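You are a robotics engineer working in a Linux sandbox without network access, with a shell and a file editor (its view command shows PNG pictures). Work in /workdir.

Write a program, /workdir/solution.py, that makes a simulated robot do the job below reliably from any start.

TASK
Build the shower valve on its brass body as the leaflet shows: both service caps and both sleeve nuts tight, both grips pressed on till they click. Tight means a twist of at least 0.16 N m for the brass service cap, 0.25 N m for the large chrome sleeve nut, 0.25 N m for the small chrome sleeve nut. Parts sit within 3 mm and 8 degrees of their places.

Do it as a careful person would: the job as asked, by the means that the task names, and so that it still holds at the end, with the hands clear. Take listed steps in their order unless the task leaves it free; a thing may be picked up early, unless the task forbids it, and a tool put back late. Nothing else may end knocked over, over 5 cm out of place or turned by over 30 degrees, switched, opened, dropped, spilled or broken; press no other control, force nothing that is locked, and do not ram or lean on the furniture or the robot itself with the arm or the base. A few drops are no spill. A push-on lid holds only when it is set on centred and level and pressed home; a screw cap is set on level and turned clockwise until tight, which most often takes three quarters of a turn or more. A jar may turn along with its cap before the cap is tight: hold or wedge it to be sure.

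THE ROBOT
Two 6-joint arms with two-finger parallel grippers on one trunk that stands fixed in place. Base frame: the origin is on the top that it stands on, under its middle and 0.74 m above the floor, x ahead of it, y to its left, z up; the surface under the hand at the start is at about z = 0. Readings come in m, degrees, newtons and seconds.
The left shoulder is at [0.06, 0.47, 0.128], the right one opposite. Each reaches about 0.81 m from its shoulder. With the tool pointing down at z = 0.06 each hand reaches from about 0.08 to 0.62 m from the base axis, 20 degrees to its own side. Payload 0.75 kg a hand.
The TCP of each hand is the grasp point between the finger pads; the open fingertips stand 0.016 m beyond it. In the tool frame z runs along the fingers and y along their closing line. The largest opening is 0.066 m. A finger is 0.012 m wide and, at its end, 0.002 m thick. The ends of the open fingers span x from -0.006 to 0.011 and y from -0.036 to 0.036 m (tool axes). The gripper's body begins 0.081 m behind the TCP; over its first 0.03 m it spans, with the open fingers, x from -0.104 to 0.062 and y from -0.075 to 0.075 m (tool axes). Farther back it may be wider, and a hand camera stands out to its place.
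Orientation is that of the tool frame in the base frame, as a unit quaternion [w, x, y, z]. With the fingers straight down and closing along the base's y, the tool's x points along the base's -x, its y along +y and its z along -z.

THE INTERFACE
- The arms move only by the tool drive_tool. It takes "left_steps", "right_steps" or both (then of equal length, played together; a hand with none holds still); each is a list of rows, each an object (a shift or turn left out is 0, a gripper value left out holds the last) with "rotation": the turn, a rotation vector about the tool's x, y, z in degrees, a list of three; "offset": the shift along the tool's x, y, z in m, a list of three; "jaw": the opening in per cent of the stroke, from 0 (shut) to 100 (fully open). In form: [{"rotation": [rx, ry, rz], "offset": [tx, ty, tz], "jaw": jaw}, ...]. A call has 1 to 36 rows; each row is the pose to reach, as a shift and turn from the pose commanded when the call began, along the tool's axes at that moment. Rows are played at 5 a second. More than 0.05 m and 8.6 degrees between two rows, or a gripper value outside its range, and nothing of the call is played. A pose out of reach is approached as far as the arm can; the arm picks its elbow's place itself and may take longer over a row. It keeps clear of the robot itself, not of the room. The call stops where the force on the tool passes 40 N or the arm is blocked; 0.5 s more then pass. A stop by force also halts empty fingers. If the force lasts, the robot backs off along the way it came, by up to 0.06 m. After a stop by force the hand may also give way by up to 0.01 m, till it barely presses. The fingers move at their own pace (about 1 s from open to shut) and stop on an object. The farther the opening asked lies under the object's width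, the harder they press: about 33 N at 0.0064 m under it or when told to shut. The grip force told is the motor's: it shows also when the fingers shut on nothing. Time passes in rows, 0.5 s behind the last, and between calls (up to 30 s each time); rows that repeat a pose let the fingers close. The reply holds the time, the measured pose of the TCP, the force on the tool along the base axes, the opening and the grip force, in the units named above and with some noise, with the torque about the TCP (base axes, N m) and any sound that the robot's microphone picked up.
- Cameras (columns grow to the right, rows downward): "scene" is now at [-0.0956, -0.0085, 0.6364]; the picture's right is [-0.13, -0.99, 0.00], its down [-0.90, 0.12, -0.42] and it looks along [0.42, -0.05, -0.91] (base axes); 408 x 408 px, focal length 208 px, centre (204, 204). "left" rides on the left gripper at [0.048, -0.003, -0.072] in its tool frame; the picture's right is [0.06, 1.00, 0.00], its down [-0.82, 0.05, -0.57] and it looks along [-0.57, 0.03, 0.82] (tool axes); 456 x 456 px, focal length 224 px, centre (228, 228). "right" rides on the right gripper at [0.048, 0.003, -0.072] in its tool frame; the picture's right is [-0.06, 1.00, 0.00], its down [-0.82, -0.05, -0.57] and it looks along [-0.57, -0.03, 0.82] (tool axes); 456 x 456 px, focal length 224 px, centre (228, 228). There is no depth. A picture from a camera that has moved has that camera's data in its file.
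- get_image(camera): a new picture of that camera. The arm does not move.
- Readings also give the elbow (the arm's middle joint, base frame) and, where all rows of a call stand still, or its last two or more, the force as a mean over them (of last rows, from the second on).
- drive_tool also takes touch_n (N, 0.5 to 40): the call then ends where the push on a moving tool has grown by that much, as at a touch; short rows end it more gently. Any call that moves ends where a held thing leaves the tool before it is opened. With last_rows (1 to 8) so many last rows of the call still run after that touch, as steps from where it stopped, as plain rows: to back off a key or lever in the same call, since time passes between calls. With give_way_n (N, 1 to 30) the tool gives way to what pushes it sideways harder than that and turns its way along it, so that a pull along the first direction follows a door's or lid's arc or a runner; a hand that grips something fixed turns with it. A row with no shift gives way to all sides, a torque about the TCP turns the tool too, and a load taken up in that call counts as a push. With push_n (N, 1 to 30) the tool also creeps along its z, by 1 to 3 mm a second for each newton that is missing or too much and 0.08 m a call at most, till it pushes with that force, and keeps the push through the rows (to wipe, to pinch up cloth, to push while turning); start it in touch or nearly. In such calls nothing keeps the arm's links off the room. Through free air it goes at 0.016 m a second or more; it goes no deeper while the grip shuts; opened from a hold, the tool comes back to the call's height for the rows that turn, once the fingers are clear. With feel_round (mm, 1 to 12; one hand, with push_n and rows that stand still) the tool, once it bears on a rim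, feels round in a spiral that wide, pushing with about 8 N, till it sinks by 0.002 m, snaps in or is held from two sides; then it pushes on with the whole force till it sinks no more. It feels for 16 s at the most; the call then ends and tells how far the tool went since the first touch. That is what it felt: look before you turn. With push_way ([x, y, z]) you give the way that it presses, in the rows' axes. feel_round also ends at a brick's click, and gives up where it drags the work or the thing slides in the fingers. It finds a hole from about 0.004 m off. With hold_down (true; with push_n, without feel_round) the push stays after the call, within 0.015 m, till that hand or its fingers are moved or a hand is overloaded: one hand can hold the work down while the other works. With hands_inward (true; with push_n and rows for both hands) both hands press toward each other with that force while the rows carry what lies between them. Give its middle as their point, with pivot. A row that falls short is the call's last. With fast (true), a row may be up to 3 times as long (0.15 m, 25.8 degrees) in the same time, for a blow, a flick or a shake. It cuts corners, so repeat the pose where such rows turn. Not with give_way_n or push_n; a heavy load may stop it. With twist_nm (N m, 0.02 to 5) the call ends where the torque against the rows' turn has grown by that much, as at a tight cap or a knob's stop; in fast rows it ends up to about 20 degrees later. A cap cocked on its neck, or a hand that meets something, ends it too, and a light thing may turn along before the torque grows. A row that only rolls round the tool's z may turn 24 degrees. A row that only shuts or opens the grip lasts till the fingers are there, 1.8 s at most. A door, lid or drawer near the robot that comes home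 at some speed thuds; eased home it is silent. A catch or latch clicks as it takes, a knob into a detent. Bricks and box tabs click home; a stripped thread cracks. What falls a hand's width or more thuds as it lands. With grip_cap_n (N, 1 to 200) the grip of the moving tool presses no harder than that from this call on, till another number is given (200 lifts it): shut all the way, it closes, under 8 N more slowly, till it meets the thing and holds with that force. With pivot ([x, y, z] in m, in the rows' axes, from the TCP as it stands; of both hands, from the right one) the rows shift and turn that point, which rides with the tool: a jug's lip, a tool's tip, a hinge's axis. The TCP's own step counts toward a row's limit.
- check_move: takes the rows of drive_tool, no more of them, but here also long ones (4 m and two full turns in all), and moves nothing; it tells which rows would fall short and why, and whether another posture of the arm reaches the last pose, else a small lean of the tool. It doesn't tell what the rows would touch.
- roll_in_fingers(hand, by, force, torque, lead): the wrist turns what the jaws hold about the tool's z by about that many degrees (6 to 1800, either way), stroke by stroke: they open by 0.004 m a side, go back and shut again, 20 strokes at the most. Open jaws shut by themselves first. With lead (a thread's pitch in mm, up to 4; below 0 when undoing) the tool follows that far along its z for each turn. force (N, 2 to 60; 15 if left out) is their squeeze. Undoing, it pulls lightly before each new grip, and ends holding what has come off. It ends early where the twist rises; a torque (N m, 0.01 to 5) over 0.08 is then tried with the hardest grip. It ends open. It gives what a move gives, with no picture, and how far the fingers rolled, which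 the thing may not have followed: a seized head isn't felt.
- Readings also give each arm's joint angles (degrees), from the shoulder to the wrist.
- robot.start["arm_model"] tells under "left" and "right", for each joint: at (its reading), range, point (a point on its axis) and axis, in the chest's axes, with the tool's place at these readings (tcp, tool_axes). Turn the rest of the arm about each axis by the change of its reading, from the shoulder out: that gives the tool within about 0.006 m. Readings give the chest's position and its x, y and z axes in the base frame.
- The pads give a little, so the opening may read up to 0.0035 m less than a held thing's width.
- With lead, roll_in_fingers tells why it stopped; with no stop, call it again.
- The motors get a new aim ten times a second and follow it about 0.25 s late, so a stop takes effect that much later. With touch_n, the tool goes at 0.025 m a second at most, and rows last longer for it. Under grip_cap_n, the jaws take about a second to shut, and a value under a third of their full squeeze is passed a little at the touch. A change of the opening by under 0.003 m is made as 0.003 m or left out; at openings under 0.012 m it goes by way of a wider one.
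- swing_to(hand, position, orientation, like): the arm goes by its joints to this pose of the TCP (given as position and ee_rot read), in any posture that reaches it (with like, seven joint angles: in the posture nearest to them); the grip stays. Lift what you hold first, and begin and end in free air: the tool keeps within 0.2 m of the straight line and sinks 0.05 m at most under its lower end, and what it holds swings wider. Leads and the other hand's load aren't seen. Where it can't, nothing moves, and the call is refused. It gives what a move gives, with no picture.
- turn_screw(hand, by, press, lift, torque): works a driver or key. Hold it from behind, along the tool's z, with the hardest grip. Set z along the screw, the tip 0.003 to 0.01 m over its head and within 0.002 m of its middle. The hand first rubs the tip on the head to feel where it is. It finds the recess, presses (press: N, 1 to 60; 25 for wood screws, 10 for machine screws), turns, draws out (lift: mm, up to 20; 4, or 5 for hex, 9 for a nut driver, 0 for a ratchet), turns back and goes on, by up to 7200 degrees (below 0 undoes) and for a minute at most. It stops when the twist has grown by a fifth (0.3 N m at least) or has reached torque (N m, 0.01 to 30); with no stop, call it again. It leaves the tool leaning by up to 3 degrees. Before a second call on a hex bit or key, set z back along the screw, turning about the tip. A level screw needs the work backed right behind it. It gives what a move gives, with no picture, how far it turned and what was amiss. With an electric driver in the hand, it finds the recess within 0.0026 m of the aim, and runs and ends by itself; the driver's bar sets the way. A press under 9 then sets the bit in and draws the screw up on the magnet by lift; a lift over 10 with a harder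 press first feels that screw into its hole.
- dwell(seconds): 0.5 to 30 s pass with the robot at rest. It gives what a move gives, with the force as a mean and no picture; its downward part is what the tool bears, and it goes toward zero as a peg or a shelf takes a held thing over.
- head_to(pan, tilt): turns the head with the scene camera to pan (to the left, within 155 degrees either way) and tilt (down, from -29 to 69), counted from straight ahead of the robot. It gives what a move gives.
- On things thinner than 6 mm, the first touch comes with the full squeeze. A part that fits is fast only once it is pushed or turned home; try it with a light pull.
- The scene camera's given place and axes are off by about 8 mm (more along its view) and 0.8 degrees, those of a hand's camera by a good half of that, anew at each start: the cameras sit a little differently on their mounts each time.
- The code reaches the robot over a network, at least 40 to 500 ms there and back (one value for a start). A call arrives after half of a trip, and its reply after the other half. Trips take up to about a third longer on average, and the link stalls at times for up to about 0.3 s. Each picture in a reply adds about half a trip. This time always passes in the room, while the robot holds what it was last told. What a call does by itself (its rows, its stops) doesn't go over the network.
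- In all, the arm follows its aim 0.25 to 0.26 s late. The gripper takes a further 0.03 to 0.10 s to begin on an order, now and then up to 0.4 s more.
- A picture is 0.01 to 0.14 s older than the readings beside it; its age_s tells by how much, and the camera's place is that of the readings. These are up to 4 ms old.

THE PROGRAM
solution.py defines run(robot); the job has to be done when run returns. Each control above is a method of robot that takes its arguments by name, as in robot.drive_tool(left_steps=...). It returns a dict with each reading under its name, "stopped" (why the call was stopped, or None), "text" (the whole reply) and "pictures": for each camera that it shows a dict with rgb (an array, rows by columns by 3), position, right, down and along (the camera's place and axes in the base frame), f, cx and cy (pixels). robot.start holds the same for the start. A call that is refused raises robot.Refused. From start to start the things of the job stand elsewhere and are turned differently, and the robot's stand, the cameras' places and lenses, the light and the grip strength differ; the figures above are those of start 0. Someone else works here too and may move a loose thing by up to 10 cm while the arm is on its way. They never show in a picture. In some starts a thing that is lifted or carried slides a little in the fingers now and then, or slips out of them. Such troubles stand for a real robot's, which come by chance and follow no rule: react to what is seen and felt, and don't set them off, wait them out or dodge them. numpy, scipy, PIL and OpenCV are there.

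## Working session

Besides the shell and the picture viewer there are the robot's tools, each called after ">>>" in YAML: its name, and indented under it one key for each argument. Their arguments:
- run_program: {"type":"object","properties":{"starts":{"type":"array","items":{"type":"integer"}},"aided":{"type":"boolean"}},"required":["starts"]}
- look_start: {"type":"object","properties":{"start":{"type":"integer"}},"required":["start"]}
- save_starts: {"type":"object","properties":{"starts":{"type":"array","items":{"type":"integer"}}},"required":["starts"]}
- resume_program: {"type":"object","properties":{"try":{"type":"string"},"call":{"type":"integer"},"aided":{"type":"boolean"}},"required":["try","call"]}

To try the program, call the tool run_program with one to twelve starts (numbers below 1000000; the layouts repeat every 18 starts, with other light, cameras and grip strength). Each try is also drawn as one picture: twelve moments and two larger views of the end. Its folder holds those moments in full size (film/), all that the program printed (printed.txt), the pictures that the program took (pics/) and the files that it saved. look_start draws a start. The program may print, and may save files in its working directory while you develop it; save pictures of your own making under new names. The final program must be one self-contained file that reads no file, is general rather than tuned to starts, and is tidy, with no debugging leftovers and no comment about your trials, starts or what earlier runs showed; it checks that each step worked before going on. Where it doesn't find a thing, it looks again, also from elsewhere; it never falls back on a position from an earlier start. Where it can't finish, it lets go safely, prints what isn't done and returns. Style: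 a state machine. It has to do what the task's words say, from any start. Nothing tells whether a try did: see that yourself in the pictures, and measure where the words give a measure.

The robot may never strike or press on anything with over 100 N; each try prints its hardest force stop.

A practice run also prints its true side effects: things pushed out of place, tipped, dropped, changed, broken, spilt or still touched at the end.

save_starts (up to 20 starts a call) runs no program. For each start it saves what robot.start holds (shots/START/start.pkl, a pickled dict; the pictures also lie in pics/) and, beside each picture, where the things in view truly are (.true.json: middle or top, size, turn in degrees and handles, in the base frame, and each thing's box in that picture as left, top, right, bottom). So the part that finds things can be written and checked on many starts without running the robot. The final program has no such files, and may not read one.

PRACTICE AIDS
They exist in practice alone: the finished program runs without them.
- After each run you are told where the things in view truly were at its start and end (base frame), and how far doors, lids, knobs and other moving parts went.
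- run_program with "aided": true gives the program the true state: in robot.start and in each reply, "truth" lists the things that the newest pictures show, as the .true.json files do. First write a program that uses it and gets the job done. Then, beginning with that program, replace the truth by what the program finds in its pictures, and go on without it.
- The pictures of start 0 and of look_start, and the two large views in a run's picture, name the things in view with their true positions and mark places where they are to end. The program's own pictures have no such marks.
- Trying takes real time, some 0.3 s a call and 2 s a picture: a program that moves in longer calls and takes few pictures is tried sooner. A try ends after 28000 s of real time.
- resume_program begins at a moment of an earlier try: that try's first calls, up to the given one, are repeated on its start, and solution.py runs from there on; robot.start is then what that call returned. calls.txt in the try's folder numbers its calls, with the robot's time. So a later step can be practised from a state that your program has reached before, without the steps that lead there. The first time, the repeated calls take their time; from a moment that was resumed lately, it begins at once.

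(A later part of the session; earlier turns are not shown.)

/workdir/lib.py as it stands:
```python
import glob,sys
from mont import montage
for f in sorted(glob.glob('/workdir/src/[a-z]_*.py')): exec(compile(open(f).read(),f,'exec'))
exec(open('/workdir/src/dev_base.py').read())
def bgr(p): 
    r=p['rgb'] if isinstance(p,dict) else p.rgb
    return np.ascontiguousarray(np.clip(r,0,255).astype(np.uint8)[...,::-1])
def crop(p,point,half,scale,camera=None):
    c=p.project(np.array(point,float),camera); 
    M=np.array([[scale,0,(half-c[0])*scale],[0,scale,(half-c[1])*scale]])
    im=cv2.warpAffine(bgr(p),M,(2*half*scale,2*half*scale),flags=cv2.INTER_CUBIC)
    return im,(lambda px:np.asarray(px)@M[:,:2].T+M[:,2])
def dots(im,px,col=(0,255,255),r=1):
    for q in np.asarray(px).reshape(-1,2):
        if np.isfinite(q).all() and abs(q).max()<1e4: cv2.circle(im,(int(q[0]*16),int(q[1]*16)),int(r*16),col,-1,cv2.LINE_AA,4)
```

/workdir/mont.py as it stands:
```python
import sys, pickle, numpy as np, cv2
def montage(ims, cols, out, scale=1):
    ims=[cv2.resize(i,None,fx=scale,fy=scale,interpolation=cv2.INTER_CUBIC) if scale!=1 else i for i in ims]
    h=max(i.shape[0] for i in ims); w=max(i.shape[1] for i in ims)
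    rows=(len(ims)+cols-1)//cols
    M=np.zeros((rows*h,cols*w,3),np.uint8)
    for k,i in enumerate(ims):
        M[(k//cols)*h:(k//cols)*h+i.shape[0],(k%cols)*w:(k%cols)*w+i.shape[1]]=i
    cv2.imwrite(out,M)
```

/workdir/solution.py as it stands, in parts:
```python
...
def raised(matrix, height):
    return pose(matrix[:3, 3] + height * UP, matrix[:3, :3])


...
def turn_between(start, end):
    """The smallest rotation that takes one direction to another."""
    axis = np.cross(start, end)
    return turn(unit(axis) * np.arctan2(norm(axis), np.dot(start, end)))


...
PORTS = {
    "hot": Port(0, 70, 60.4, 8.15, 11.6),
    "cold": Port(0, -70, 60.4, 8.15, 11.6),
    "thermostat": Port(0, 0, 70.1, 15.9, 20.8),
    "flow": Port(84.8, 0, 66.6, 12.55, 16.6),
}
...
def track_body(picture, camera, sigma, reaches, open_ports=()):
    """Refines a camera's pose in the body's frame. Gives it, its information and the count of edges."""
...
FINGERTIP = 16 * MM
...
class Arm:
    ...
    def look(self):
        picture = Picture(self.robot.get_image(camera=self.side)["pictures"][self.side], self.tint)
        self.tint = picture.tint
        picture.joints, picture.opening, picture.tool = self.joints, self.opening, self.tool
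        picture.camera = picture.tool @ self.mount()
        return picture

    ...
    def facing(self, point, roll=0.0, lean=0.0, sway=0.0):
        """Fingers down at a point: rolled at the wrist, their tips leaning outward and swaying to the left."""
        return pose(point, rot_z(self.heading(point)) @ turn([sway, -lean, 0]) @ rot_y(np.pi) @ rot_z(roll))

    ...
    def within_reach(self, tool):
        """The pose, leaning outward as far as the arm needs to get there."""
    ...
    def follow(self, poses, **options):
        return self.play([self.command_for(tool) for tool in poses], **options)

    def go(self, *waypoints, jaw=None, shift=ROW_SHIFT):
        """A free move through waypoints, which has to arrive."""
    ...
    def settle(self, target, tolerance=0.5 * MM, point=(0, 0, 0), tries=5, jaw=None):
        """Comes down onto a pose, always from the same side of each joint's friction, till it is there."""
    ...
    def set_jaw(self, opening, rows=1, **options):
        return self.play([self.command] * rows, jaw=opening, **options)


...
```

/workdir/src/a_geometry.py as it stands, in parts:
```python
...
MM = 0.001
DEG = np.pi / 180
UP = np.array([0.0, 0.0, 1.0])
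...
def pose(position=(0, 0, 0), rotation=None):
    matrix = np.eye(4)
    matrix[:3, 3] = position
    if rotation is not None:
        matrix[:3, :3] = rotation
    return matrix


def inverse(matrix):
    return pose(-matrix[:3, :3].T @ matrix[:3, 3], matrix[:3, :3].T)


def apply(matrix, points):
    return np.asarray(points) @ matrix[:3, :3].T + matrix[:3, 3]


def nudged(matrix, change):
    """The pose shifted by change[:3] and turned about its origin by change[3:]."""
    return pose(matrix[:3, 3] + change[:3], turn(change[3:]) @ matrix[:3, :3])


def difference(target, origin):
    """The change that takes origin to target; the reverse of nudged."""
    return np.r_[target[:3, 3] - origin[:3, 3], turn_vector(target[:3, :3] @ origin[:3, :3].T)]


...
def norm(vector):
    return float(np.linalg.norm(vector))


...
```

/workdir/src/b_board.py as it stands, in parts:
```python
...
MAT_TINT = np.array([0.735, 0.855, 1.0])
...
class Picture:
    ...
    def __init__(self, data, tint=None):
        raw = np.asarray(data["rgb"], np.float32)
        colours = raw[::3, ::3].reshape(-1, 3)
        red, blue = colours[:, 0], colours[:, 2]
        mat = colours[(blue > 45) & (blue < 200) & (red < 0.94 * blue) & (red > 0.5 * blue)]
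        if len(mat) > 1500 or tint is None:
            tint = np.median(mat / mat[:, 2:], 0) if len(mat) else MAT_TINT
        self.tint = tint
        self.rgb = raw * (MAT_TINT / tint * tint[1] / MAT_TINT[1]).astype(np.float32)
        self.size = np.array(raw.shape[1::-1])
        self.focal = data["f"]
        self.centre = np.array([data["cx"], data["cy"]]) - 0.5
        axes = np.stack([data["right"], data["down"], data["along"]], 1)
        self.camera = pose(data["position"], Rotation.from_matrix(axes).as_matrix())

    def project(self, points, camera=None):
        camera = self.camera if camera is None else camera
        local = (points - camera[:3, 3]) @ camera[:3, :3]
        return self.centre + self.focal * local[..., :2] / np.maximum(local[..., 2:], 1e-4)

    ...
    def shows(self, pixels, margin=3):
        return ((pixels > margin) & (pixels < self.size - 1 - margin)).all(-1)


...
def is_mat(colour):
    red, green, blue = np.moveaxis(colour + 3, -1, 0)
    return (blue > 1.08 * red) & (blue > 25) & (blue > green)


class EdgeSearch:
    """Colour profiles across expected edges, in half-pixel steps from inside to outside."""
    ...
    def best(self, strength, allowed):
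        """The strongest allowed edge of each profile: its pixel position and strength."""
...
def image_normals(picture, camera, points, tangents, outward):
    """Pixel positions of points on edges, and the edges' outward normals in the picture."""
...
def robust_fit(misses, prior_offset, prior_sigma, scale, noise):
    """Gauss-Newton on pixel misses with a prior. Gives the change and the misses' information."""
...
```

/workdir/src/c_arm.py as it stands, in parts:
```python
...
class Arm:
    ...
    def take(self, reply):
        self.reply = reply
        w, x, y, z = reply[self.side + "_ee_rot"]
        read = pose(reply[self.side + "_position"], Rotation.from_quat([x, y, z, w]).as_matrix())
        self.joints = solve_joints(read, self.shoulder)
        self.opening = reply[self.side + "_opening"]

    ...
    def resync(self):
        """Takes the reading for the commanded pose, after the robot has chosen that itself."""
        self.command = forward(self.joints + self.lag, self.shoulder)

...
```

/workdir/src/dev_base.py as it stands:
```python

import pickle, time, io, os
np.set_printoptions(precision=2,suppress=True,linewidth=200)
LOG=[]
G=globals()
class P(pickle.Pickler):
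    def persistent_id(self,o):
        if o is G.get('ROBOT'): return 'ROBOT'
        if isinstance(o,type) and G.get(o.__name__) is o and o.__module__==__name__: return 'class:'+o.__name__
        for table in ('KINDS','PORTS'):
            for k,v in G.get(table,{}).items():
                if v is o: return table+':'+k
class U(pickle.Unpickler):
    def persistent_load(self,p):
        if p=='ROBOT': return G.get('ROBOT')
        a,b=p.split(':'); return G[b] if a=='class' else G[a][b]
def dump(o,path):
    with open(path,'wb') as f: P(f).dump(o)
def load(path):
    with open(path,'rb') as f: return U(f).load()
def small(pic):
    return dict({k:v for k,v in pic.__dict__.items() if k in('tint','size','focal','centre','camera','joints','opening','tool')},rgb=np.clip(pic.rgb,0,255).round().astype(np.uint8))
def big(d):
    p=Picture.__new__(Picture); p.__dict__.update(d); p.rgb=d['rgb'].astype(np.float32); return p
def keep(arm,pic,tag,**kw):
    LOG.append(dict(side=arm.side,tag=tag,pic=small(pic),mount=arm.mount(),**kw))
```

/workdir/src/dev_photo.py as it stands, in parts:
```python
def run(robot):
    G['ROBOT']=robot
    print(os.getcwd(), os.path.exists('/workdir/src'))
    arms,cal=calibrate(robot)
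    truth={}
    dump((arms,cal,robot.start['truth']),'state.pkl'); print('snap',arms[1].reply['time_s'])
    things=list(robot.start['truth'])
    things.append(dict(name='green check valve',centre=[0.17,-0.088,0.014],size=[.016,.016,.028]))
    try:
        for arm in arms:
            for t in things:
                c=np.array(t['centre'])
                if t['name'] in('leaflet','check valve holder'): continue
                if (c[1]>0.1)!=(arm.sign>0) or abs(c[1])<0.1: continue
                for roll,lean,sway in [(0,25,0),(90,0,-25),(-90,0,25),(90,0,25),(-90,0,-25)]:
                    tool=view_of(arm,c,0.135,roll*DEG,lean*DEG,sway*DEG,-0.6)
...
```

View /workdir/v/a.png

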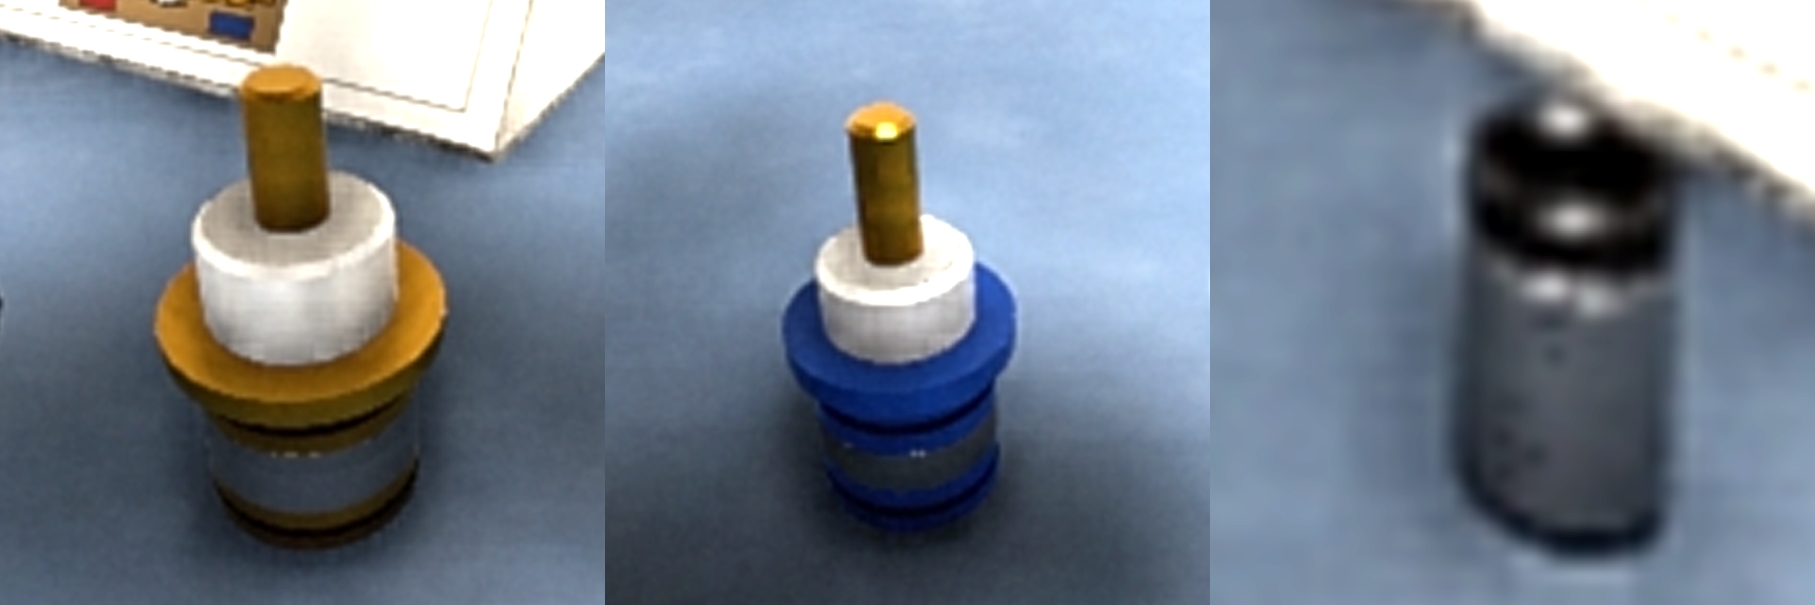

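```bash
cd /workdir && cat > src/c_parts.py <<'EOF'

# --------------------------------------------------------------------------
# The loose parts. Each is a stack of cylinders; its frame lies in the middle
# of its foot, with z along its axis.
# --------------------------------------------------------------------------

BACKGROUND, GREEN, RED, BLUE, BRASS, WHITE, BLACK, GREY = range(8)


class Kind:
    """A kind of part. Tiers are (foot, top, radius, colour of the side, colour of the ends), in mm."""

    def __init__(self, name, tiers):
        self.name = name
        tiers = np.array(tiers, float)
        self.foot, self.top, self.radii = tiers[:, :3].T * MM
        self.colours = tiers[:, 3:].astype(int)
        self.height, self.radius = self.top.max(), self.radii.max()

    def cast(self, eye, rays):
        """The colours and distances that rays from eye meet, all in the part's frame."""
        rays = rays[..., None, :]
        square = (rays[..., :2] ** 2).sum(-1) + 1e-12
        middle = -(rays[..., :2] @ eye[:2]) / square
        half = middle ** 2 - (eye[:2] @ eye[:2] - self.radii ** 2) / square
        root = np.sqrt(np.maximum(half, 0))
        ends = [(level - eye[2]) / (rays[..., 2] + 1e-12) for level in (self.foot, self.top)]
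        enter = np.maximum(middle - root, np.minimum(*ends))
        hit = (half > 0) & (enter < np.minimum(middle + root, np.maximum(*ends)))
        colours = np.where(enter > middle - root, self.colours[:, 1], self.colours[:, 0])
        distance = np.where(hit, enter, np.inf)
        first = distance.argmin(-1)[..., None]
        return np.where(hit.any(-1), np.take_along_axis(colours, first, -1)[..., 0], BACKGROUND), distance.min(-1)

    def edges(self, eye):
        """Points on the rims and on the sides' outlines, with their tangents and outward directions."""
        points, tangents, outward = [], [], []
        for foot, top, radius in zip(self.foot, self.top, self.radii):
            angles = np.linspace(0, 2 * np.pi, int(12 + radius / (0.6 * MM)), endpoint=False)
            ring = np.c_[np.cos(angles), np.sin(angles), 0 * angles]
            for level in (foot, top)[top - foot < MM:]:
                points.append(radius * ring + level * UP)
                tangents.append(np.cross(UP, ring))
                outward.append(ring)
            levels = np.arange(foot + MM, top - 0.5 * MM, 2 * MM)
            if norm(eye[:2]) > 1.3 * radius and len(levels):
                for angle in np.arctan2(eye[1], eye[0]) + np.array([-1, 1]) * np.arccos(radius / norm(eye[:2])):
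                    out = np.tile([np.cos(angle), np.sin(angle), 0], (len(levels), 1))
                    points.append(radius * out + levels[:, None] * UP)
                    tangents.append(0 * out + UP)
                    outward.append(out)
        return np.vstack(points), np.vstack(tangents), np.vstack(outward)


KINDS = {kind.name: kind for kind in (
    Kind("strainer", [(0, 2, 7.7, BLACK, BLACK), (2, 23, 7.7, GREY, GREY), (23, 30, 8, BLACK, BLACK)]),
    Kind("check valve", [(0, 18, 5.7, WHITE, WHITE), (18, 28, 8, GREEN, GREEN)]),
    Kind("service cap", [(0, 34, 15.8, BRASS, BRASS)]),
    Kind("thermostat cartridge", [(0, 8, 15.5, BRASS, BRASS), (8, 18, 15.5, GREY, GREY), (18, 30, 15.5, BRASS, BRASS),
                                  (30, 34, 19.5, BRASS, BRASS), (34, 47, 12.5, WHITE, WHITE), (47, 66, 4.5, BRASS, BRASS)]),
    Kind("flow cartridge", [(0, 8, 12, BLUE, BLUE), (8, 15, 12, GREY, GREY), (15, 26, 12, BLUE, BLUE),
                            (26, 30, 15.5, BLUE, BLUE), (30, 39, 10, WHITE, WHITE), (39, 58, 4, BRASS, BRASS)]),
    Kind("large nut", [(0, 22, 25.7, GREY, WHITE), (22, 22.05, 13, BLACK, BLACK)]),
    Kind("small nut", [(0, 22, 21.7, GREY, WHITE), (22, 22.05, 10.5, BLACK, BLACK)]),
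    Kind("stop ring", [(0, 9, 20, RED, RED), (9, 9.05, 13, BACKGROUND, BACKGROUND)]),
    Kind("temperature grip", [(0, 27.5, 23, GREY, WHITE), (27.5, 28, 16, RED, RED)]),
    Kind("flow grip", [(0, 27.5, 19, GREY, WHITE), (27.5, 28, 12.5, BLACK, BLACK)]),
)}


def ramp(value, low, high):
    return np.clip((value - low) / (high - low), 0, 1)


def likeness(colour, level):
    """How much colours look like each class, from 0 to 1. Level is the brightness of the mat."""
    red, green, blue = np.moveaxis(np.log(colour + 8), -1, 0)
    light = np.maximum(np.maximum(red, green), blue) - np.log(level + 8)
    warm = red - blue
    plain = ramp(np.abs(red - green), 0.4, 0.25) * ramp(np.abs(green - blue), 0.4, 0.25)
    classes = np.zeros(colour.shape[:-1] + (8,), np.float32)
    classes[..., GREEN] = ramp(green - np.maximum(red, blue), 0.05, 0.25)
    classes[..., RED] = ramp(red - np.maximum(green, blue), 0.5, 0.8)
    classes[..., BLUE] = ramp(-warm, 0.55, 0.9)
    classes[..., BRASS] = ramp(green - blue, 0.25, 0.55) * ramp(red - green, 0.0, 0.1) * ramp(red - green, 0.9, 0.7)
    classes[..., WHITE] = plain * ramp(warm, -0.17, -0.05) * ramp(light, -0.6, -0.2)
    classes[..., BLACK] = ramp(light, -0.55, -1.0) * ramp(np.abs(warm), 0.8, 0.5)
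    classes[..., BACKGROUND] = classes[..., GREY] = plain * ramp(warm, -0.03, -0.15) * ramp(light, -1.2, -0.8)
    return classes


def part_edges(picture, kind, part):
    """The edges that the part should show in the picture, and the colours on both their sides."""
    to_part = inverse(part)
    eye = apply(to_part, picture.camera[:3, 3])
    points, tangents, outward = kind.edges(eye)
    camera = to_part @ picture.camera
    pixels, normals = image_normals(picture, camera, points, tangents, outward)
    near, far = (np.stack([kind.cast(eye, picture.rays(pixels + side * gap * normals) @ part[:3, :3])[0]
                           for side in (-1, 1)], 1) for gap in (0.15, 2.0))
    plain = np.isin(near, (BACKGROUND, GREY))
    seen = kind.cast(eye, points - eye)[1] > 0.995
    keep = seen & (near[:, 0] != near[:, 1]) & ~plain.all(1) & (near == far).all(1) & picture.shows(pixels)
    return points[keep], pixels[keep], normals[keep], near[keep]


def fit_part(picture, kind, part, sigma, reaches=(8, 4, 2.5, 2), hidden=None):
    """Refines a part's pose on its edges. Gives it and the share of the edges that were found there."""
    start, share = part, 0.0
    for reach in reaches:
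        points, pixels, normals, colours = part_edges(picture, kind, part)
        if hidden is not None:
            points, pixels, normals, colours = (a[~hidden(apply(part, points), pixels)] for a in (points, pixels, normals, colours))
        if len(points) < 10:
            return start, 0.0
        search = EdgeSearch(picture.rgb, pixels, normals, reach)
        sides = likeness(np.stack([search.inside, search.outside]), picture.level)
        match = np.ones(search.drop.shape[:2])
        for side in (0, 1):
            colour = colours[:, side, None, None]
            change = np.take_along_axis(sides[side] - sides[1 - side], colour, 2)[..., 0]
            match = np.minimum(match, np.where(np.isin(colour[..., 0], (BACKGROUND, GREY)), 1, change))
        strength = np.linalg.norm(search.drop, axis=2)
        found, strength = search.best(strength, match > 0.25)
        good = strength > 6
        if good.sum() < 8:
            return start, 0.0

        def misses(change):
            return ((picture.project(apply(nudged(part, change), points[good])) - found[good]) * normals[good]).sum(1)

        change, _ = robust_fit(misses, difference(part, start), sigma, max(0.4, reach / 6), 1.0)
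        share = float((np.abs(misses(change)) < 1.0).sum() / len(points))
        picture.debug = (found[good], misses(change), points[good], normals[good])
        part = nudged(part, change)
    return part, share
EOF
git mv 2>/dev/null; mv src/c_arm.py src/d_arm.py
python3 - <<'EOF'
import re
s=open('/workdir/src/b_board.py').read()
s=s.replace("""        self.size = np.array(raw.shape[1::-1])
""","""        self.level = float(np.median(mat[:, 1]) / MAT_TINT[1]) if len(mat) > 300 else 110.0
        self.size = np.array(raw.shape[1::-1])
""")
open('/workdir/src/b_board.py','w').write(s)
s=open('/workdir/src/dev_base.py').read()
s=s.replace("k in('tint',","k in('level','tint',").replace("p.rgb=d['rgb'].astype(np.float32); return p","""p.rgb=d['rgb'].astype(np.float32)
    if 'level' not in d: p.level=float(np.median(p.rgb[is_mat(p.rgb)][:,2]))
    return p""")
open('/workdir/src/dev_base.py','w').write(s)
EOF
cat >> lib.py <<'EOF'
NAME={"mesh strainer":"strainer","green check valve":"check valve","brass service cap":"service cap","large chrome sleeve nut":"large nut","small chrome sleeve nut":"small nut","red stop ring":"stop ring"}
def kind_of(t): return KINDS.get(NAME.get(t['name'],t['name']))
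def show_fit(p,kind,part,half=60,scale=4,flip=True,found=True):
    im,f=crop(p,apply(part,[0,0,kind.height/2]),half,scale)
    im=cv2.convertScaleAbs(im,alpha=1.3)
    pts,px,nn,cc=part_edges(p,kind,part); dots(im,f(px),(0,255,255),1)
    if found and hasattr(p,'debug'): dots(im,f(p.debug[0]),(255,0,255),1)
    return np.ascontiguousarray(im[::-1,::-1]) if flip else im
EOF
cat > t1.py <<'EOF'
exec(open('lib.py').read())
D=pickle.load(open('runs/007_start0/log.pkl','rb'))
ims=[]
for e in D['log']:
    if e['tag']!='side': continue
    p=big(e['pic']); t=e['truth']; c=np.array(t['centre']); k=kind_of(t)
    p0=pose([c[0],c[1],0])
    t0=time.time(); part,share=fit_part(p,k,p0,[0.01,0.01,0.003,0.3*DEG,0.3*DEG,1e-3],(20,10,5,3,2))
    print(k.name,difference(part,p0)/np.r_[[MM]*3,[DEG]*3],round(share,2),p.level,time.time()-t0)
    ims.append(show_fit(p,k,part,68,4))
montage(ims,3,'v/a.png')
EOF
python3 t1.py
```

```text
Traceback (most recent call last):
  File "/workdir/t1.py", line 8, in <module>
    t0=time.time(); part,share=fit_part(p,k,p0,[0.01,0.01,0.003,0.3*DEG,0.3*DEG,1e-3],(20,10,5,3,2))
                               ~~~~~~~~^^^^^^^^^^^^^^^^^^^^^^^^^^^^^^^^^^^^^^^^^^^^^^^^^^^^^^^^^^^^^
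  File "/workdir/src/c_parts.py", line 111, in fit_part
    points, pixels, normals, colours = part_edges(picture, kind, part)
                                       ~~~~~~~~~~^^^^^^^^^^^^^^^^^^^^^
  File "/workdir/src/c_parts.py", line 96, in part_edges
    points, tangents, outward = kind.edges(eye)
                                ~~~~~~~~~~^^^^^
  File "/workdir/src/c_parts.py", line 41, in edges
    for level in (foot, top)[top - foot < MM:]:
                 ~~~~~~~~~~~^^^^^^^^^^^^^^^^^^
TypeError: slice indices must be integers or None or have an __index__ method
```

View /workdir/v/a.png

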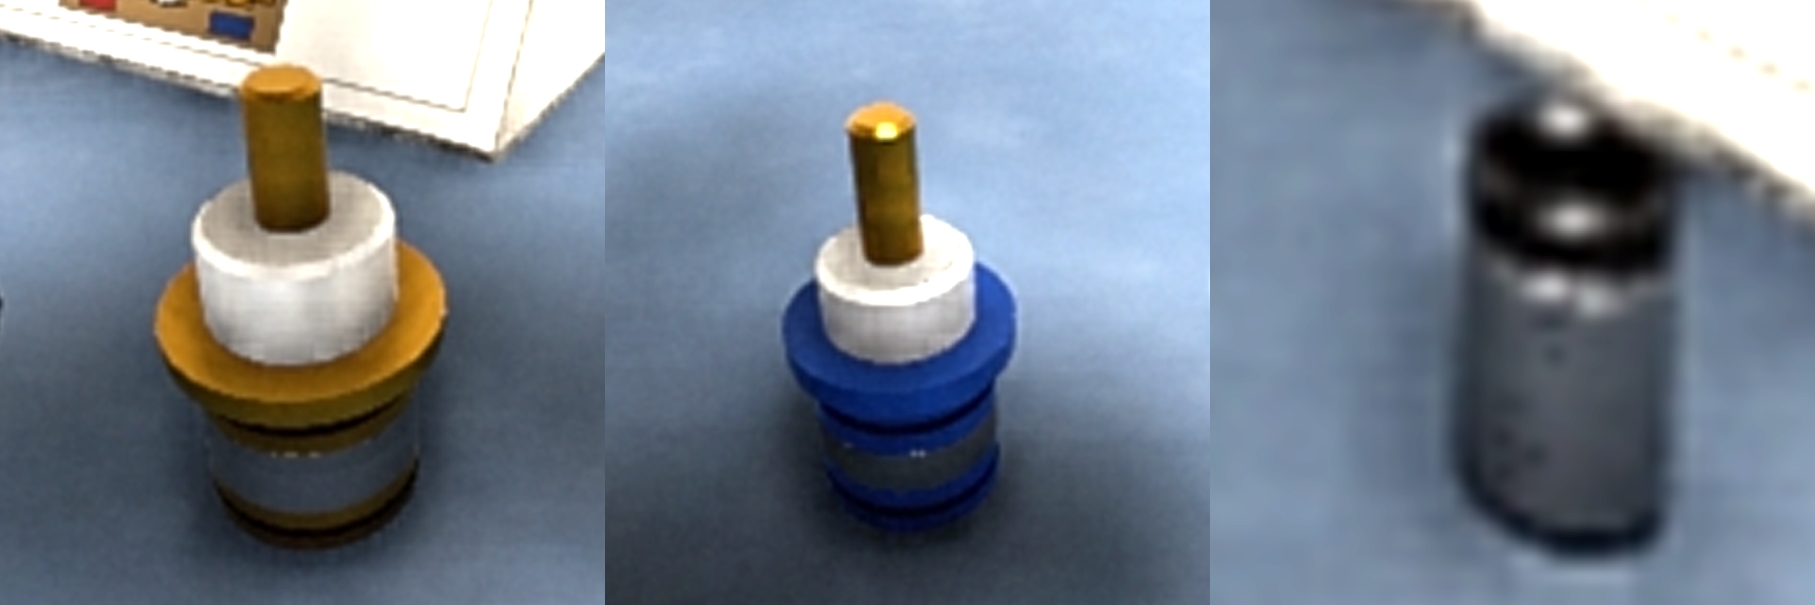

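```bash
cd /workdir && sed -i 's/for level in (foot, top)\[top - foot < MM:\]:/for level in (top,) if top - foot < MM else (foot, top):/' src/c_parts.py && python3 t1.py
```

```text
check valve [ 0.17 -1.31 -2.24 -0.03  0.04  0.  ] 0.69 102.0 0.01316523551940918
stop ring [-1.01 -0.3  -0.94 -0.    0.01 -0.  ] 0.67 90.0 0.012954473495483398
service cap [-1.23 -2.37 -1.77 -0.02  0.01  0.  ] 0.77 85.0 0.010432004928588867
service cap [ 3.06 -4.25 -2.9  -0.05  0.01 -0.  ] 0.81 85.0 0.010273218154907227
thermostat cartridge [-4.25 -3.11  0.53 -0.06 -0.07  0.  ] 0.59 131.0 0.020640850067138672
flow cartridge [-7.93  0.96 -0.25 -0.02 -0.04  0.  ] 0.84 153.0 0.02000141143798828
large nut [-9.89 -4.14 -1.48 -0.02  0.01  0.  ] 0.95 101.0 0.012089967727661133
temperature grip [-6.96 -1.76 -0.43 -0.04 -0.05  0.  ] 1.0 118.0 0.011841297149658203
flow grip [-0.99  3.9  -4.81 -0.06 -0.05  0.  ] 0.98 122.0 0.011098861694335938
```

View /workdir/v/a.png

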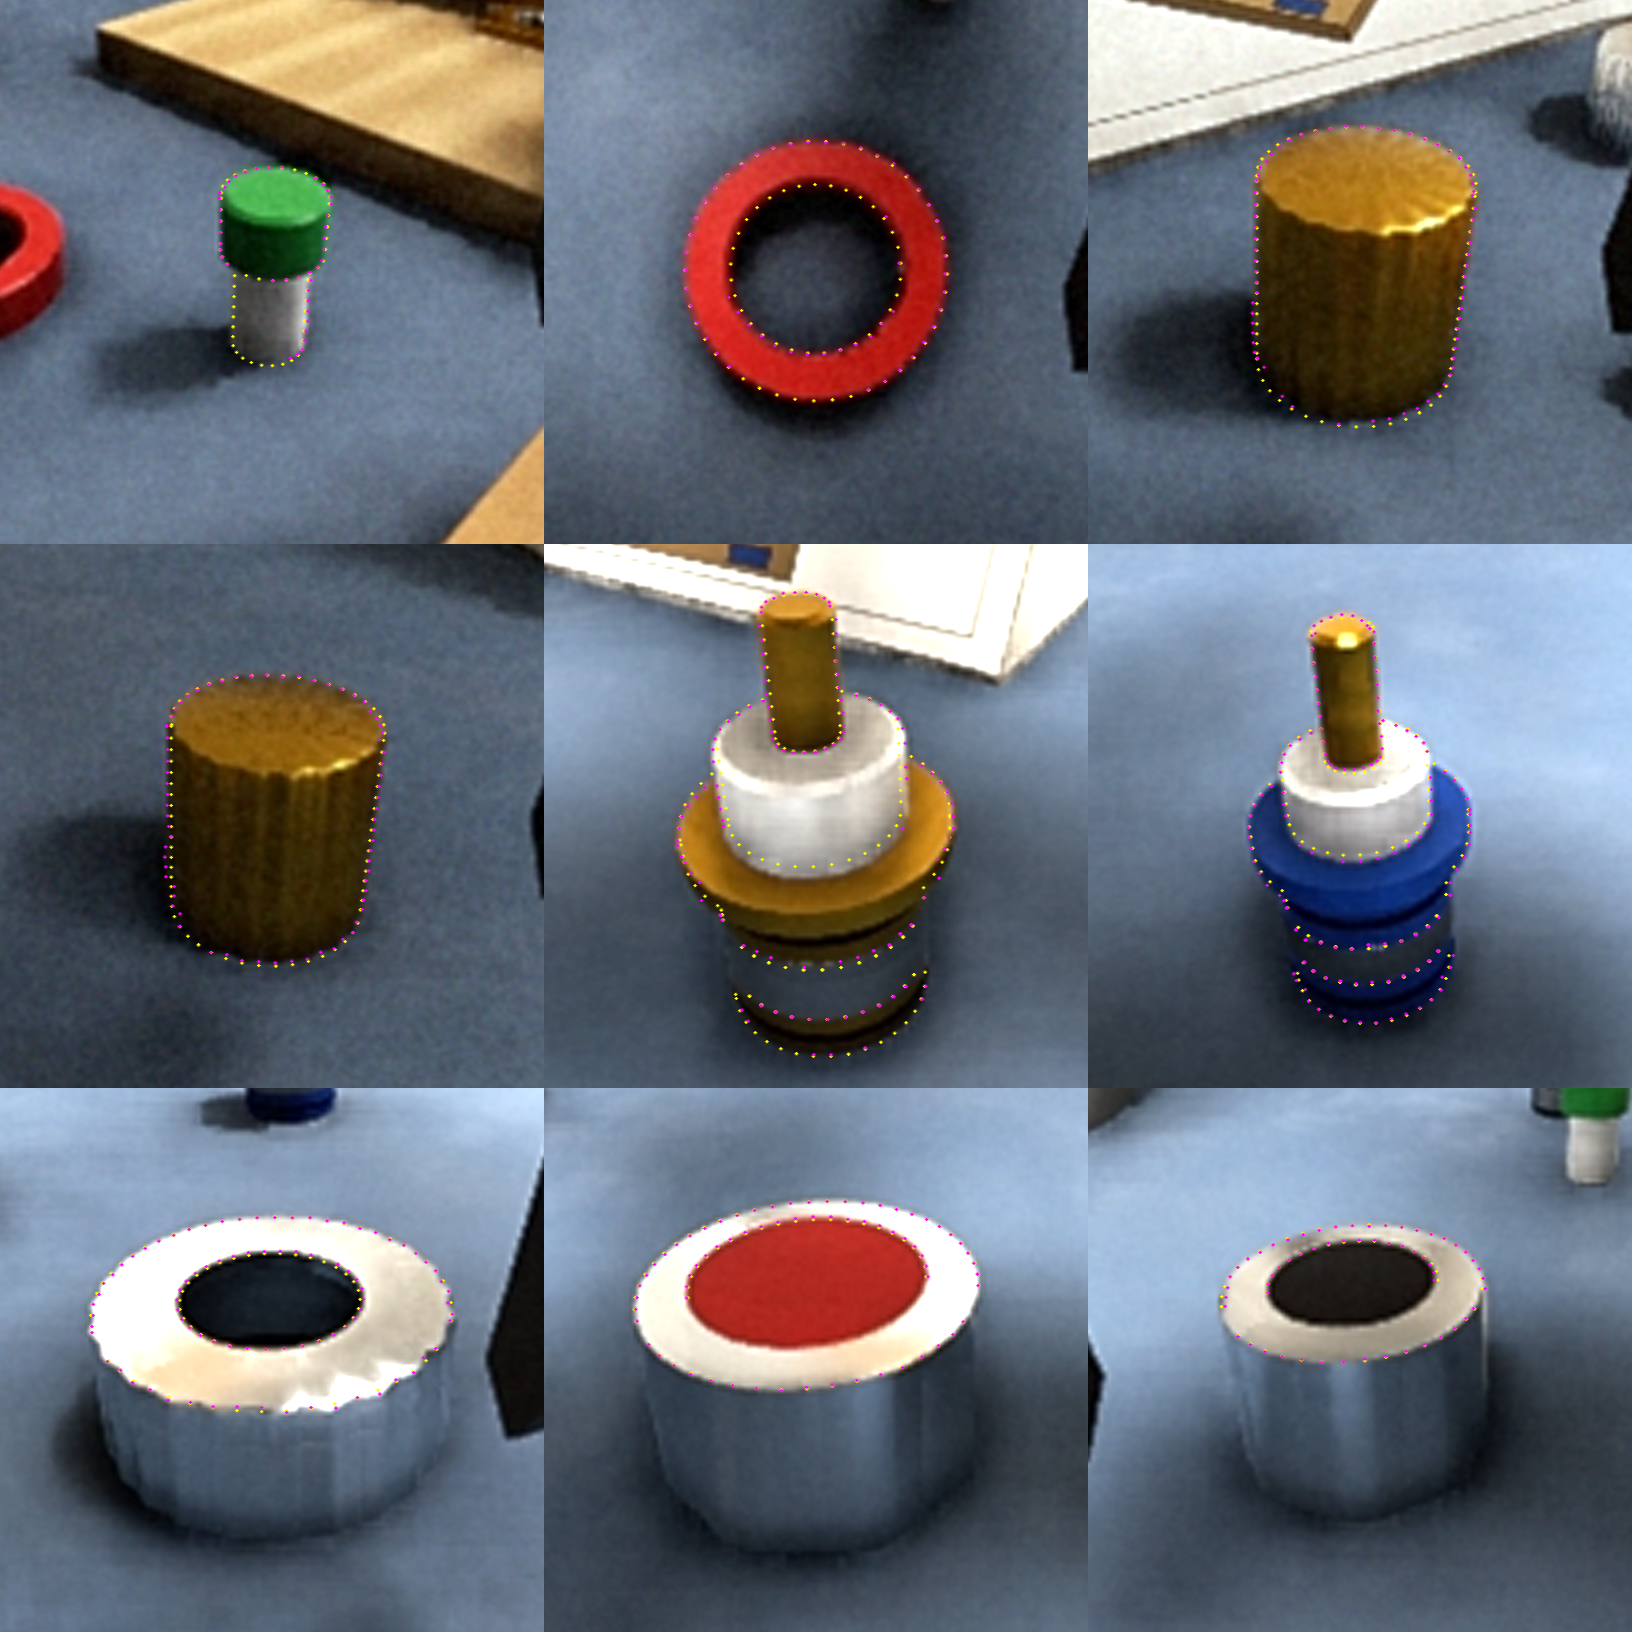

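```bash
cd /workdir && grep -n " 65.6 s" runs/007_start0/calls.txt
python3 - <<'EOF'
s=open('/workdir/src/c_parts.py').read()
s=s.replace("(18, 30, 15.5, BRASS, BRASS)","(18, 28.5, 15.5, BRASS, BRASS)").replace("(30, 34, 19.5, BRASS, BRASS), (34, 47,","(28.5, 32.3, 19.5, BRASS, BRASS), (32.3, 47,")
s=s.replace("(15, 26, 12,","(15, 25, 12,").replace("(26, 30, 15.5, BLUE, BLUE), (30, 39,","(25, 28.7, 15.5, BLUE, BLUE), (28.7, 39,")
open('/workdir/src/c_parts.py','w').write(s)
EOF
cat > src/dev_mech.py <<'EOF'
NAME={"mesh strainer":"strainer","green check valve":"check valve","brass service cap":"service cap","large chrome sleeve nut":"large nut","small chrome sleeve nut":"small nut","red stop ring":"stop ring"}
class Spy:
    def __init__(s,r): s.r=r; s.start=r.start; s.Refused=r.Refused; s.truth=[]
    def __getattr__(s,n):
        def f(**k):
            a=getattr(s.r,n)(**k)
            if a.get('truth'): s.truth=a['truth']
            s.last=a; s.t=a.get('time_s',s.__dict__.get('t'))
            return a
        return f
def truth_near(kind,xy):
    c=[t for t in ROBOT.truth if NAME.get(t['name'],t['name'])==kind.name]
    return min(c,key=lambda t:norm(np.array(t['centre'][:2])-xy[:2])) if c else None
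def say(kind,xy,tag=''):
    t=truth_near(kind,np.array(xy)); print('  T',tag,kind.name,t and (t['centre'],t['tilt'],t['yaw'],t['foot_top_z']))
GX=3*MM
def hover(arm,tool,h): return arm.within_reach(raised(tool,h))
def travel(arm,tool,z=0.15,jaw=None):
    now=arm.tool
    arm.go(hover(arm,now,max(z-now[2,3],0.001)),hover(arm,tool,max(z-tool[2,3],0.001)),tool,jaw=jaw)
def pick(arm,kind,xy,tip,width,roll=0,lean=0):
    def grasp(part):
        tool=arm.facing(part[:3,3]+(tip+FINGERTIP)*UP,roll,lean); tool[:3,3]-=GX*tool[:3,0]; return tool
    part=pose([xy[0],xy[1],0])
    travel(arm,hover(arm,grasp(part),kind.height-tip+0.015),jaw=0.066)
    p=arm.look(); new,share=fit_part(p,kind,part,[0.01,0.01,0.003,0.3*DEG,0.3*DEG,1e-3],(20,10,5,3,2)); keep(arm,p,'table',kind=kind.name,part=new,truth=truth_near(kind,np.array(xy)))
    print(kind.name,'seen',difference(new,part)[:3]/MM,round(share,2))
    part=pose(new[:3,3])
    miss=arm.settle(grasp(part),1*MM,jaw=min(0.066,width+0.02)); 
    held=inverse(arm.tool)@part
    keep(arm,arm.look(),'around',kind=kind.name,part=part)
    arm.set_jaw(0,3); print(' miss',miss/MM,'opening',arm.opening,arm.reply[arm.side+'_finger_force'])
    held[1,3]=0
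    arm.go(hover(arm,arm.tool,0.06))
    p=arm.look(); new,share=fit_part(p,kind,arm.tool@held,[0.003]*3+[3*DEG]*3,(8,4,3,2)); keep(arm,p,'held',kind=kind.name,part=arm.tool@held,truth=truth_near(kind,arm.tool[:3,3]))
    print(' held',held[:3,3]/MM,difference(inverse(arm.tool)@new,held)/np.r_[[MM]*3,[DEG]*3],round(share,2)); say(kind,arm.tool[:3,3])
    return held
def tool_for(arm,held,point,roll=0):
    tool=arm.facing(point,roll)
    tool[:3,:3]=turn_between(tool[:3,:3]@held[:3,2],UP)@tool[:3,:3]
    tool[:3,3]=point-tool[:3,:3]@held[:3,3]
    return tool
def state(arm,held,point,tag=''):
    d=apply(arm.tool,held[:3,3])-point; r=arm.reply
    print('  ',tag,'foot',np.r_[d[:2],apply(arm.tool,held[:3,3])[2]]/MM,'F',r[arm.side+'_force'],'T',r[arm.side+'_torque'][2],r['stopped'],[l for l in r['text'].split('\n') if 'sound' in l.lower()])
def over(arm,cal,kind,held,port,z,roll=0):
    point=apply(cal.body,PORTS[port].place)+z*UP
    tool=tool_for(arm,held,point,roll)
    travel(arm,hover(arm,tool,0.015),0.10+held[2,3])
    miss=arm.settle(tool,0.3*MM,held[:3,3])
    p=arm.look(); c0=inverse(cal.body)@p.camera
    cam,info,n=track_body(p,c0,[0.002]*3+[0.4*DEG]*3,(4,3,2))
    keep(arm,p,'over',kind=kind.name,part=arm.tool@held,truth=truth_near(kind,point),port=port)
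    print(' over miss',miss/MM,'board',n,difference(cam,c0)/np.r_[[MM]*3,[DEG]*3]); say(kind,point)
    return tool,point
def down(arm,held,tool,point,depths):
    last=0
    for d in depths:
        arm.follow([raised(tool,-z*MM) for z in np.linspace(last,d,4)[1:]]+[raised(tool,-d*MM)]); last=d
        state(arm,held,point,f'cmd {(point[2]/MM-d):.0f}')
def release(arm,kind,point,width,up=0.04):
    arm.follow([arm.tool]*2); arm.set_jaw(width+0.012,2); arm.go(hover(arm,arm.tool,up)); keep(arm,arm.look(),'placed',kind=kind.name,truth=truth_near(kind,point)); say(kind,point,'placed')
def snap(name,*things): dump(things,name+'.pkl'); print('SNAP',name,ROBOT.t)
EOF
cat > src/dev_run.py <<'EOF'
def run(robot):
    G['ROBOT']=Spy(robot)
    (L,R),cal,_=load('/workdir/runs/007_start0/state.pkl')
    try:
        k=KINDS['strainer']; held=pick(L,k,(0.175,-0.043),0.020,0.016)
        tool,point=over(L,cal,k,held,'hot',0.066); down(L,held,tool,point,[4,8,12,18,24,28]); release(L,k,point,0.016)
        snap('s1',(L,R),cal)
        k=KINDS['check valve']; held=pick(L,k,(0.287,0.17),0.019,0.016,-30*DEG)
        top=truth_near(KINDS['strainer'],point)
        tool,point=over(L,cal,k,held,'hot',0.074); down(L,held,tool,point,[4,8,12,18,24,28]); release(L,k,point,0.016)
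        snap('s2',(L,R),cal)
        k=KINDS['service cap']; held=pick(L,k,(0.428,0.146),0.012,0.032)
        tool,point=over(L,cal,k,held,'hot',0.085); snap('s3',(L,R),cal,held,tool,point)
        down(L,held,tool,point,[6,12,18,22,26,30,34])
        keep(L,L.look(),'on'); say(k,point)
        snap('s4',(L,R),cal,held,tool,point)
    finally:
        pickle.dump(dict(log=LOG,body=cal.body),open('log.pkl','wb'))
EOF
cat > mk.sh <<'EOF'
cd /workdir; cat src/[a-z]_*.py src/dev_base.py "$@" > solution.py; python3 -m py_compile solution.py
EOF
sh mk.sh src/dev_mech.py src/dev_run.py
```

```text
33:33 65.6 s drive_tool
```

>>> resume_program:
  try: "runs/007_start0"
  call: 33
  aided: true

```text
start 0: the program ran to its end; ended at 162 s after 65 calls; force stops 0; side effects: sv cap is still touched; picture: runs/008_start0/film.png
truly, at the start (base frame, m): mesh strainer middle [0.458, -0.046, 0.015], turned 143.0 degrees; mesh strainer middle [0.175, -0.043, 0.015], turned -142.0 degrees; green check valve middle [0.287, 0.17, 0.014], turned 65.0 degrees; thermostat cartridge middle [0.406, -0.228, 0.033], turned -110.0 degrees; flow cartridge middle [0.276, -0.472, 0.029], turned 129.0 degrees; red stop ring middle [0.337, 0.196, 0.005], turned -92.0 degrees; brass service cap middle [0.428, 0.146, 0.017], turned -79.0 degrees; brass service cap middle [0.442, 0.349, 0.017], turned -107.0 degrees; large chrome sleeve nut middle [0.208, -0.358, 0.011], turned -17.0 degrees; temperature grip middle [0.319, -0.369, 0.014], turned 153.0 degrees; small chrome sleeve nut middle [0.447, 0.03, 0.011], turned 177.0 degrees; flow grip middle [0.105, -0.172, 0.014], turned -29.0 degrees; check valve holder middle [0.22, 0.22, 0.007], turned -90.0 degrees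; leaflet middle [0.599, 0.0, 0.133], turned -90.0 degrees
truly, at the end (base frame, m): thermostat cartridge middle [0.406, -0.228, 0.033], turned -110.0 degrees; flow cartridge middle [0.276, -0.472, 0.029], turned 129.0 degrees; red stop ring middle [0.337, 0.196, 0.005], turned -92.0 degrees; brass service cap middle [0.255, 0.07, 0.073], turned -102.0 degrees; brass service cap middle [0.442, 0.349, 0.017], turned -107.0 degrees; large chrome sleeve nut middle [0.208, -0.358, 0.011], turned -17.0 degrees; temperature grip middle [0.319, -0.369, 0.014], turned 153.0 degrees; flow grip middle [0.105, -0.172, 0.014], turned -29.0 degrees; check valve holder middle [0.22, 0.22, 0.007], turned -90.0 degrees; leaflet middle [0.599, 0.0, 0.133], turned -90.0 degrees
0.175, -0.038, 0.055], 2, -142.0, [0.04, 0.071])
 over miss [ 0.14 -0.09  0.87] board 111 [-0.15 -0.83 -0.17 -0.   -0.11 -0.13]
  T  strainer ([0.255, 0.07, 0.085], 0, -129.0, [0.07, 0.1])
   cmd 62 foot [ 0.65 -0.34 62.67] F [0.1, -0.5, 3.1] T 0.02 None []
   cmd 58 foot [ 0.6   0.03 59.08] F [0.1, -0.2, 4.0] T 0.02 None []
   cmd 54 foot [ 0.78 -0.17 56.58] F [0.1, -1.0, 9.6] T -0.02 None []
   cmd 48 foot [ 0.58  0.3  48.69] F [0.5, -0.1, 3.3] T 0.01 None []
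   cmd 42 foot [ 0.84  0.41 42.2 ] F [0.7, -1.0, 3.2] T 0.03 None []
   cmd 38 foot [ 0.82  0.01 41.  ] F [-0.8, 0.1, 12.1] T 0.03 None []
  T placed strainer ([0.255, 0.07, 0.057], 0, -129.0, [0.042, 0.072])
SNAP s1 101.6
check valve seen [-1.01 -0.08 -2.88] 0.93
 miss [ 0.05 -0.62  1.11] opening 0.0145 32.6
 held [ 3.4  0.  36.1] [-0.61  0.32  0.42  0.51  0.1  -0.  ] 0.73
  T  check valve ([0.285, 0.173, 0.063], 2, 65.0, [0.049, 0.078])
 over miss [ 0.05 -0.22 -0.08] board 112 [ 0.05 -0.36  0.16 -0.06 -0.02 -0.06]
  T  check valve ([0.255, 0.07, 0.091], 0, 24.0, [0.077, 0.105])
   cmd 70 foot [ 0.35 -0.31 70.42] F [0.4, 0.2, 3.5] T 0.05 None []
   cmd 66 foot [ 0.77 -0.15 67.13] F [-0.2, -0.5, 3.3] T 0.0 None []
   cmd 62 foot [ 0.9  -0.19 63.05] F [0.6, -0.5, 3.3] T 0.0 None []
   cmd 56 foot [ 0.42  0.59 56.05] F [-1.0, 1.7, 2.6] T 0.03 None []
   cmd 50 foot [ 0.68  0.09 51.06] F [0.7, -0.7, 5.2] T 0.04 None []
   cmd 46 foot [ 0.99 -0.61 50.97] F [1.6, -2.7, 14.0] T -0.02 None []
  T placed check valve ([0.255, 0.07, 0.068], 0, 24.0, [0.054, 0.082])
SNAP s2 129.0
service cap seen [-1.03 -2.8  -2.77] 0.78
 miss [-0.61 -0.59 -0.18] opening 0.0308 33.4
 held [ 3.06  0.   27.8 ] [ 0.06  0.12 -1.63  0.38 -3.6   0.01] 0.74
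  T  service cap ([0.424, 0.15, 0.059], 2, -79.0, [0.042, 0.077])
 over miss [-0.48 -0.34 -0.92] board 112 [-0.09 -0.64  0.03 -0.01 -0.08 -0.08]
  T  service cap ([0.254, 0.07, 0.105], 1, -102.0, [0.088, 0.122])
SNAP s3 151.4
   cmd 79 foot [-0.36  0.82 80.79] F [0.4, -1.5, 4.2] T -0.02 None []
   cmd 73 foot [ 0.31  0.93 74.2 ] F [-0.4, -0.4, 2.5] T 0.03 None []
   cmd 67 foot [ 0.57  0.74 68.2 ] F [0.7, -0.7, 3.1] T 0.03 None []
   cmd 63 foot [ 1.28  0.1  64.12] F [0.3, -0.8, 1.9] T 0.01 None []
   cmd 59 foot [ 1.07  1.02 60.62] F [1.1, -0.4, 2.7] T 0.0 None []
   cmd 55 foot [ 1.14  0.32 57.33] F [0.7, -1.0, 4.0] T -0.04 None []
   cmd 51 foot [ 0.41 -0.37 53.03] F [1.5, -3.2, 6.7] T 0.02 None []
  T  service cap ([0.255, 0.07, 0.073], 0, -102.0, [0.057, 0.09])
SNAP s4 162.1
```

```bash
cd /workdir && tail -3 runs/008_start0/calls.txt; head -8 runs/008_start0/printed.txt
cat >> src/dev_mech.py <<'EOF'
def screw(arm,kind,held,point,by,torque,lead=1.5,force=15,n=3):
    for i in range(n):
        r=ROBOT.roll_in_fingers(hand=arm.side,by=by,force=force,torque=torque,lead=lead); arm.take(r); arm.resync()
        print({k:v for k,v in r.items() if k not in('text','pictures','truth') and not k.startswith(('left','right','chest','head'))})
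        if i==0: print(r['text'][:1500])
        state(arm,held,point); print(arm.opening, arm.joints/DEG); keep(arm,arm.look(),'screw'); say(kind,point)
EOF
cat > src/dev_run.py <<'EOF'
def run(robot):
    G['ROBOT']=Spy(robot)
    (L,R),cal,held,tool,point=load('/workdir/runs/008_start0/s4.pkl')
    try:
        k=KINDS['service cap']
        screw(L,k,held,point,180,0.25,n=5)
    finally:
        pickle.dump(dict(log=LOG,body=cal.body),open('log.pkl','wb'))
EOF
sh mk.sh src/dev_mech.py src/dev_run.py
```

```text
96 160.6 s drive_tool
97 162.1 s drive_tool
98 162.2 s get_image
strainer seen [-3.1   0.61 -2.57] 0.79
 miss [0.29 0.08 0.54] opening 0.015 33.0
 held [ 2.92  0.   36.55] [-1.13  0.39  0.77  0.17  0.86 -0.  ] 0.31
  T  strainer ([0.175, -0.038, 0.055], 2, -142.0, [0.04, 0.071])
 over miss [ 0.14 -0.09  0.87] board 111 [-0.15 -0.83 -0.17 -0.   -0.11 -0.13]
  T  strainer ([0.255, 0.07, 0.085], 0, -129.0, [0.07, 0.1])
   cmd 62 foot [ 0.65 -0.34 62.67] F [0.1, -0.5, 3.1] T 0.02 None []
   cmd 58 foot [ 0.6   0.03 59.08] F [0.1, -0.2, 4.0] T 0.02 None []
```

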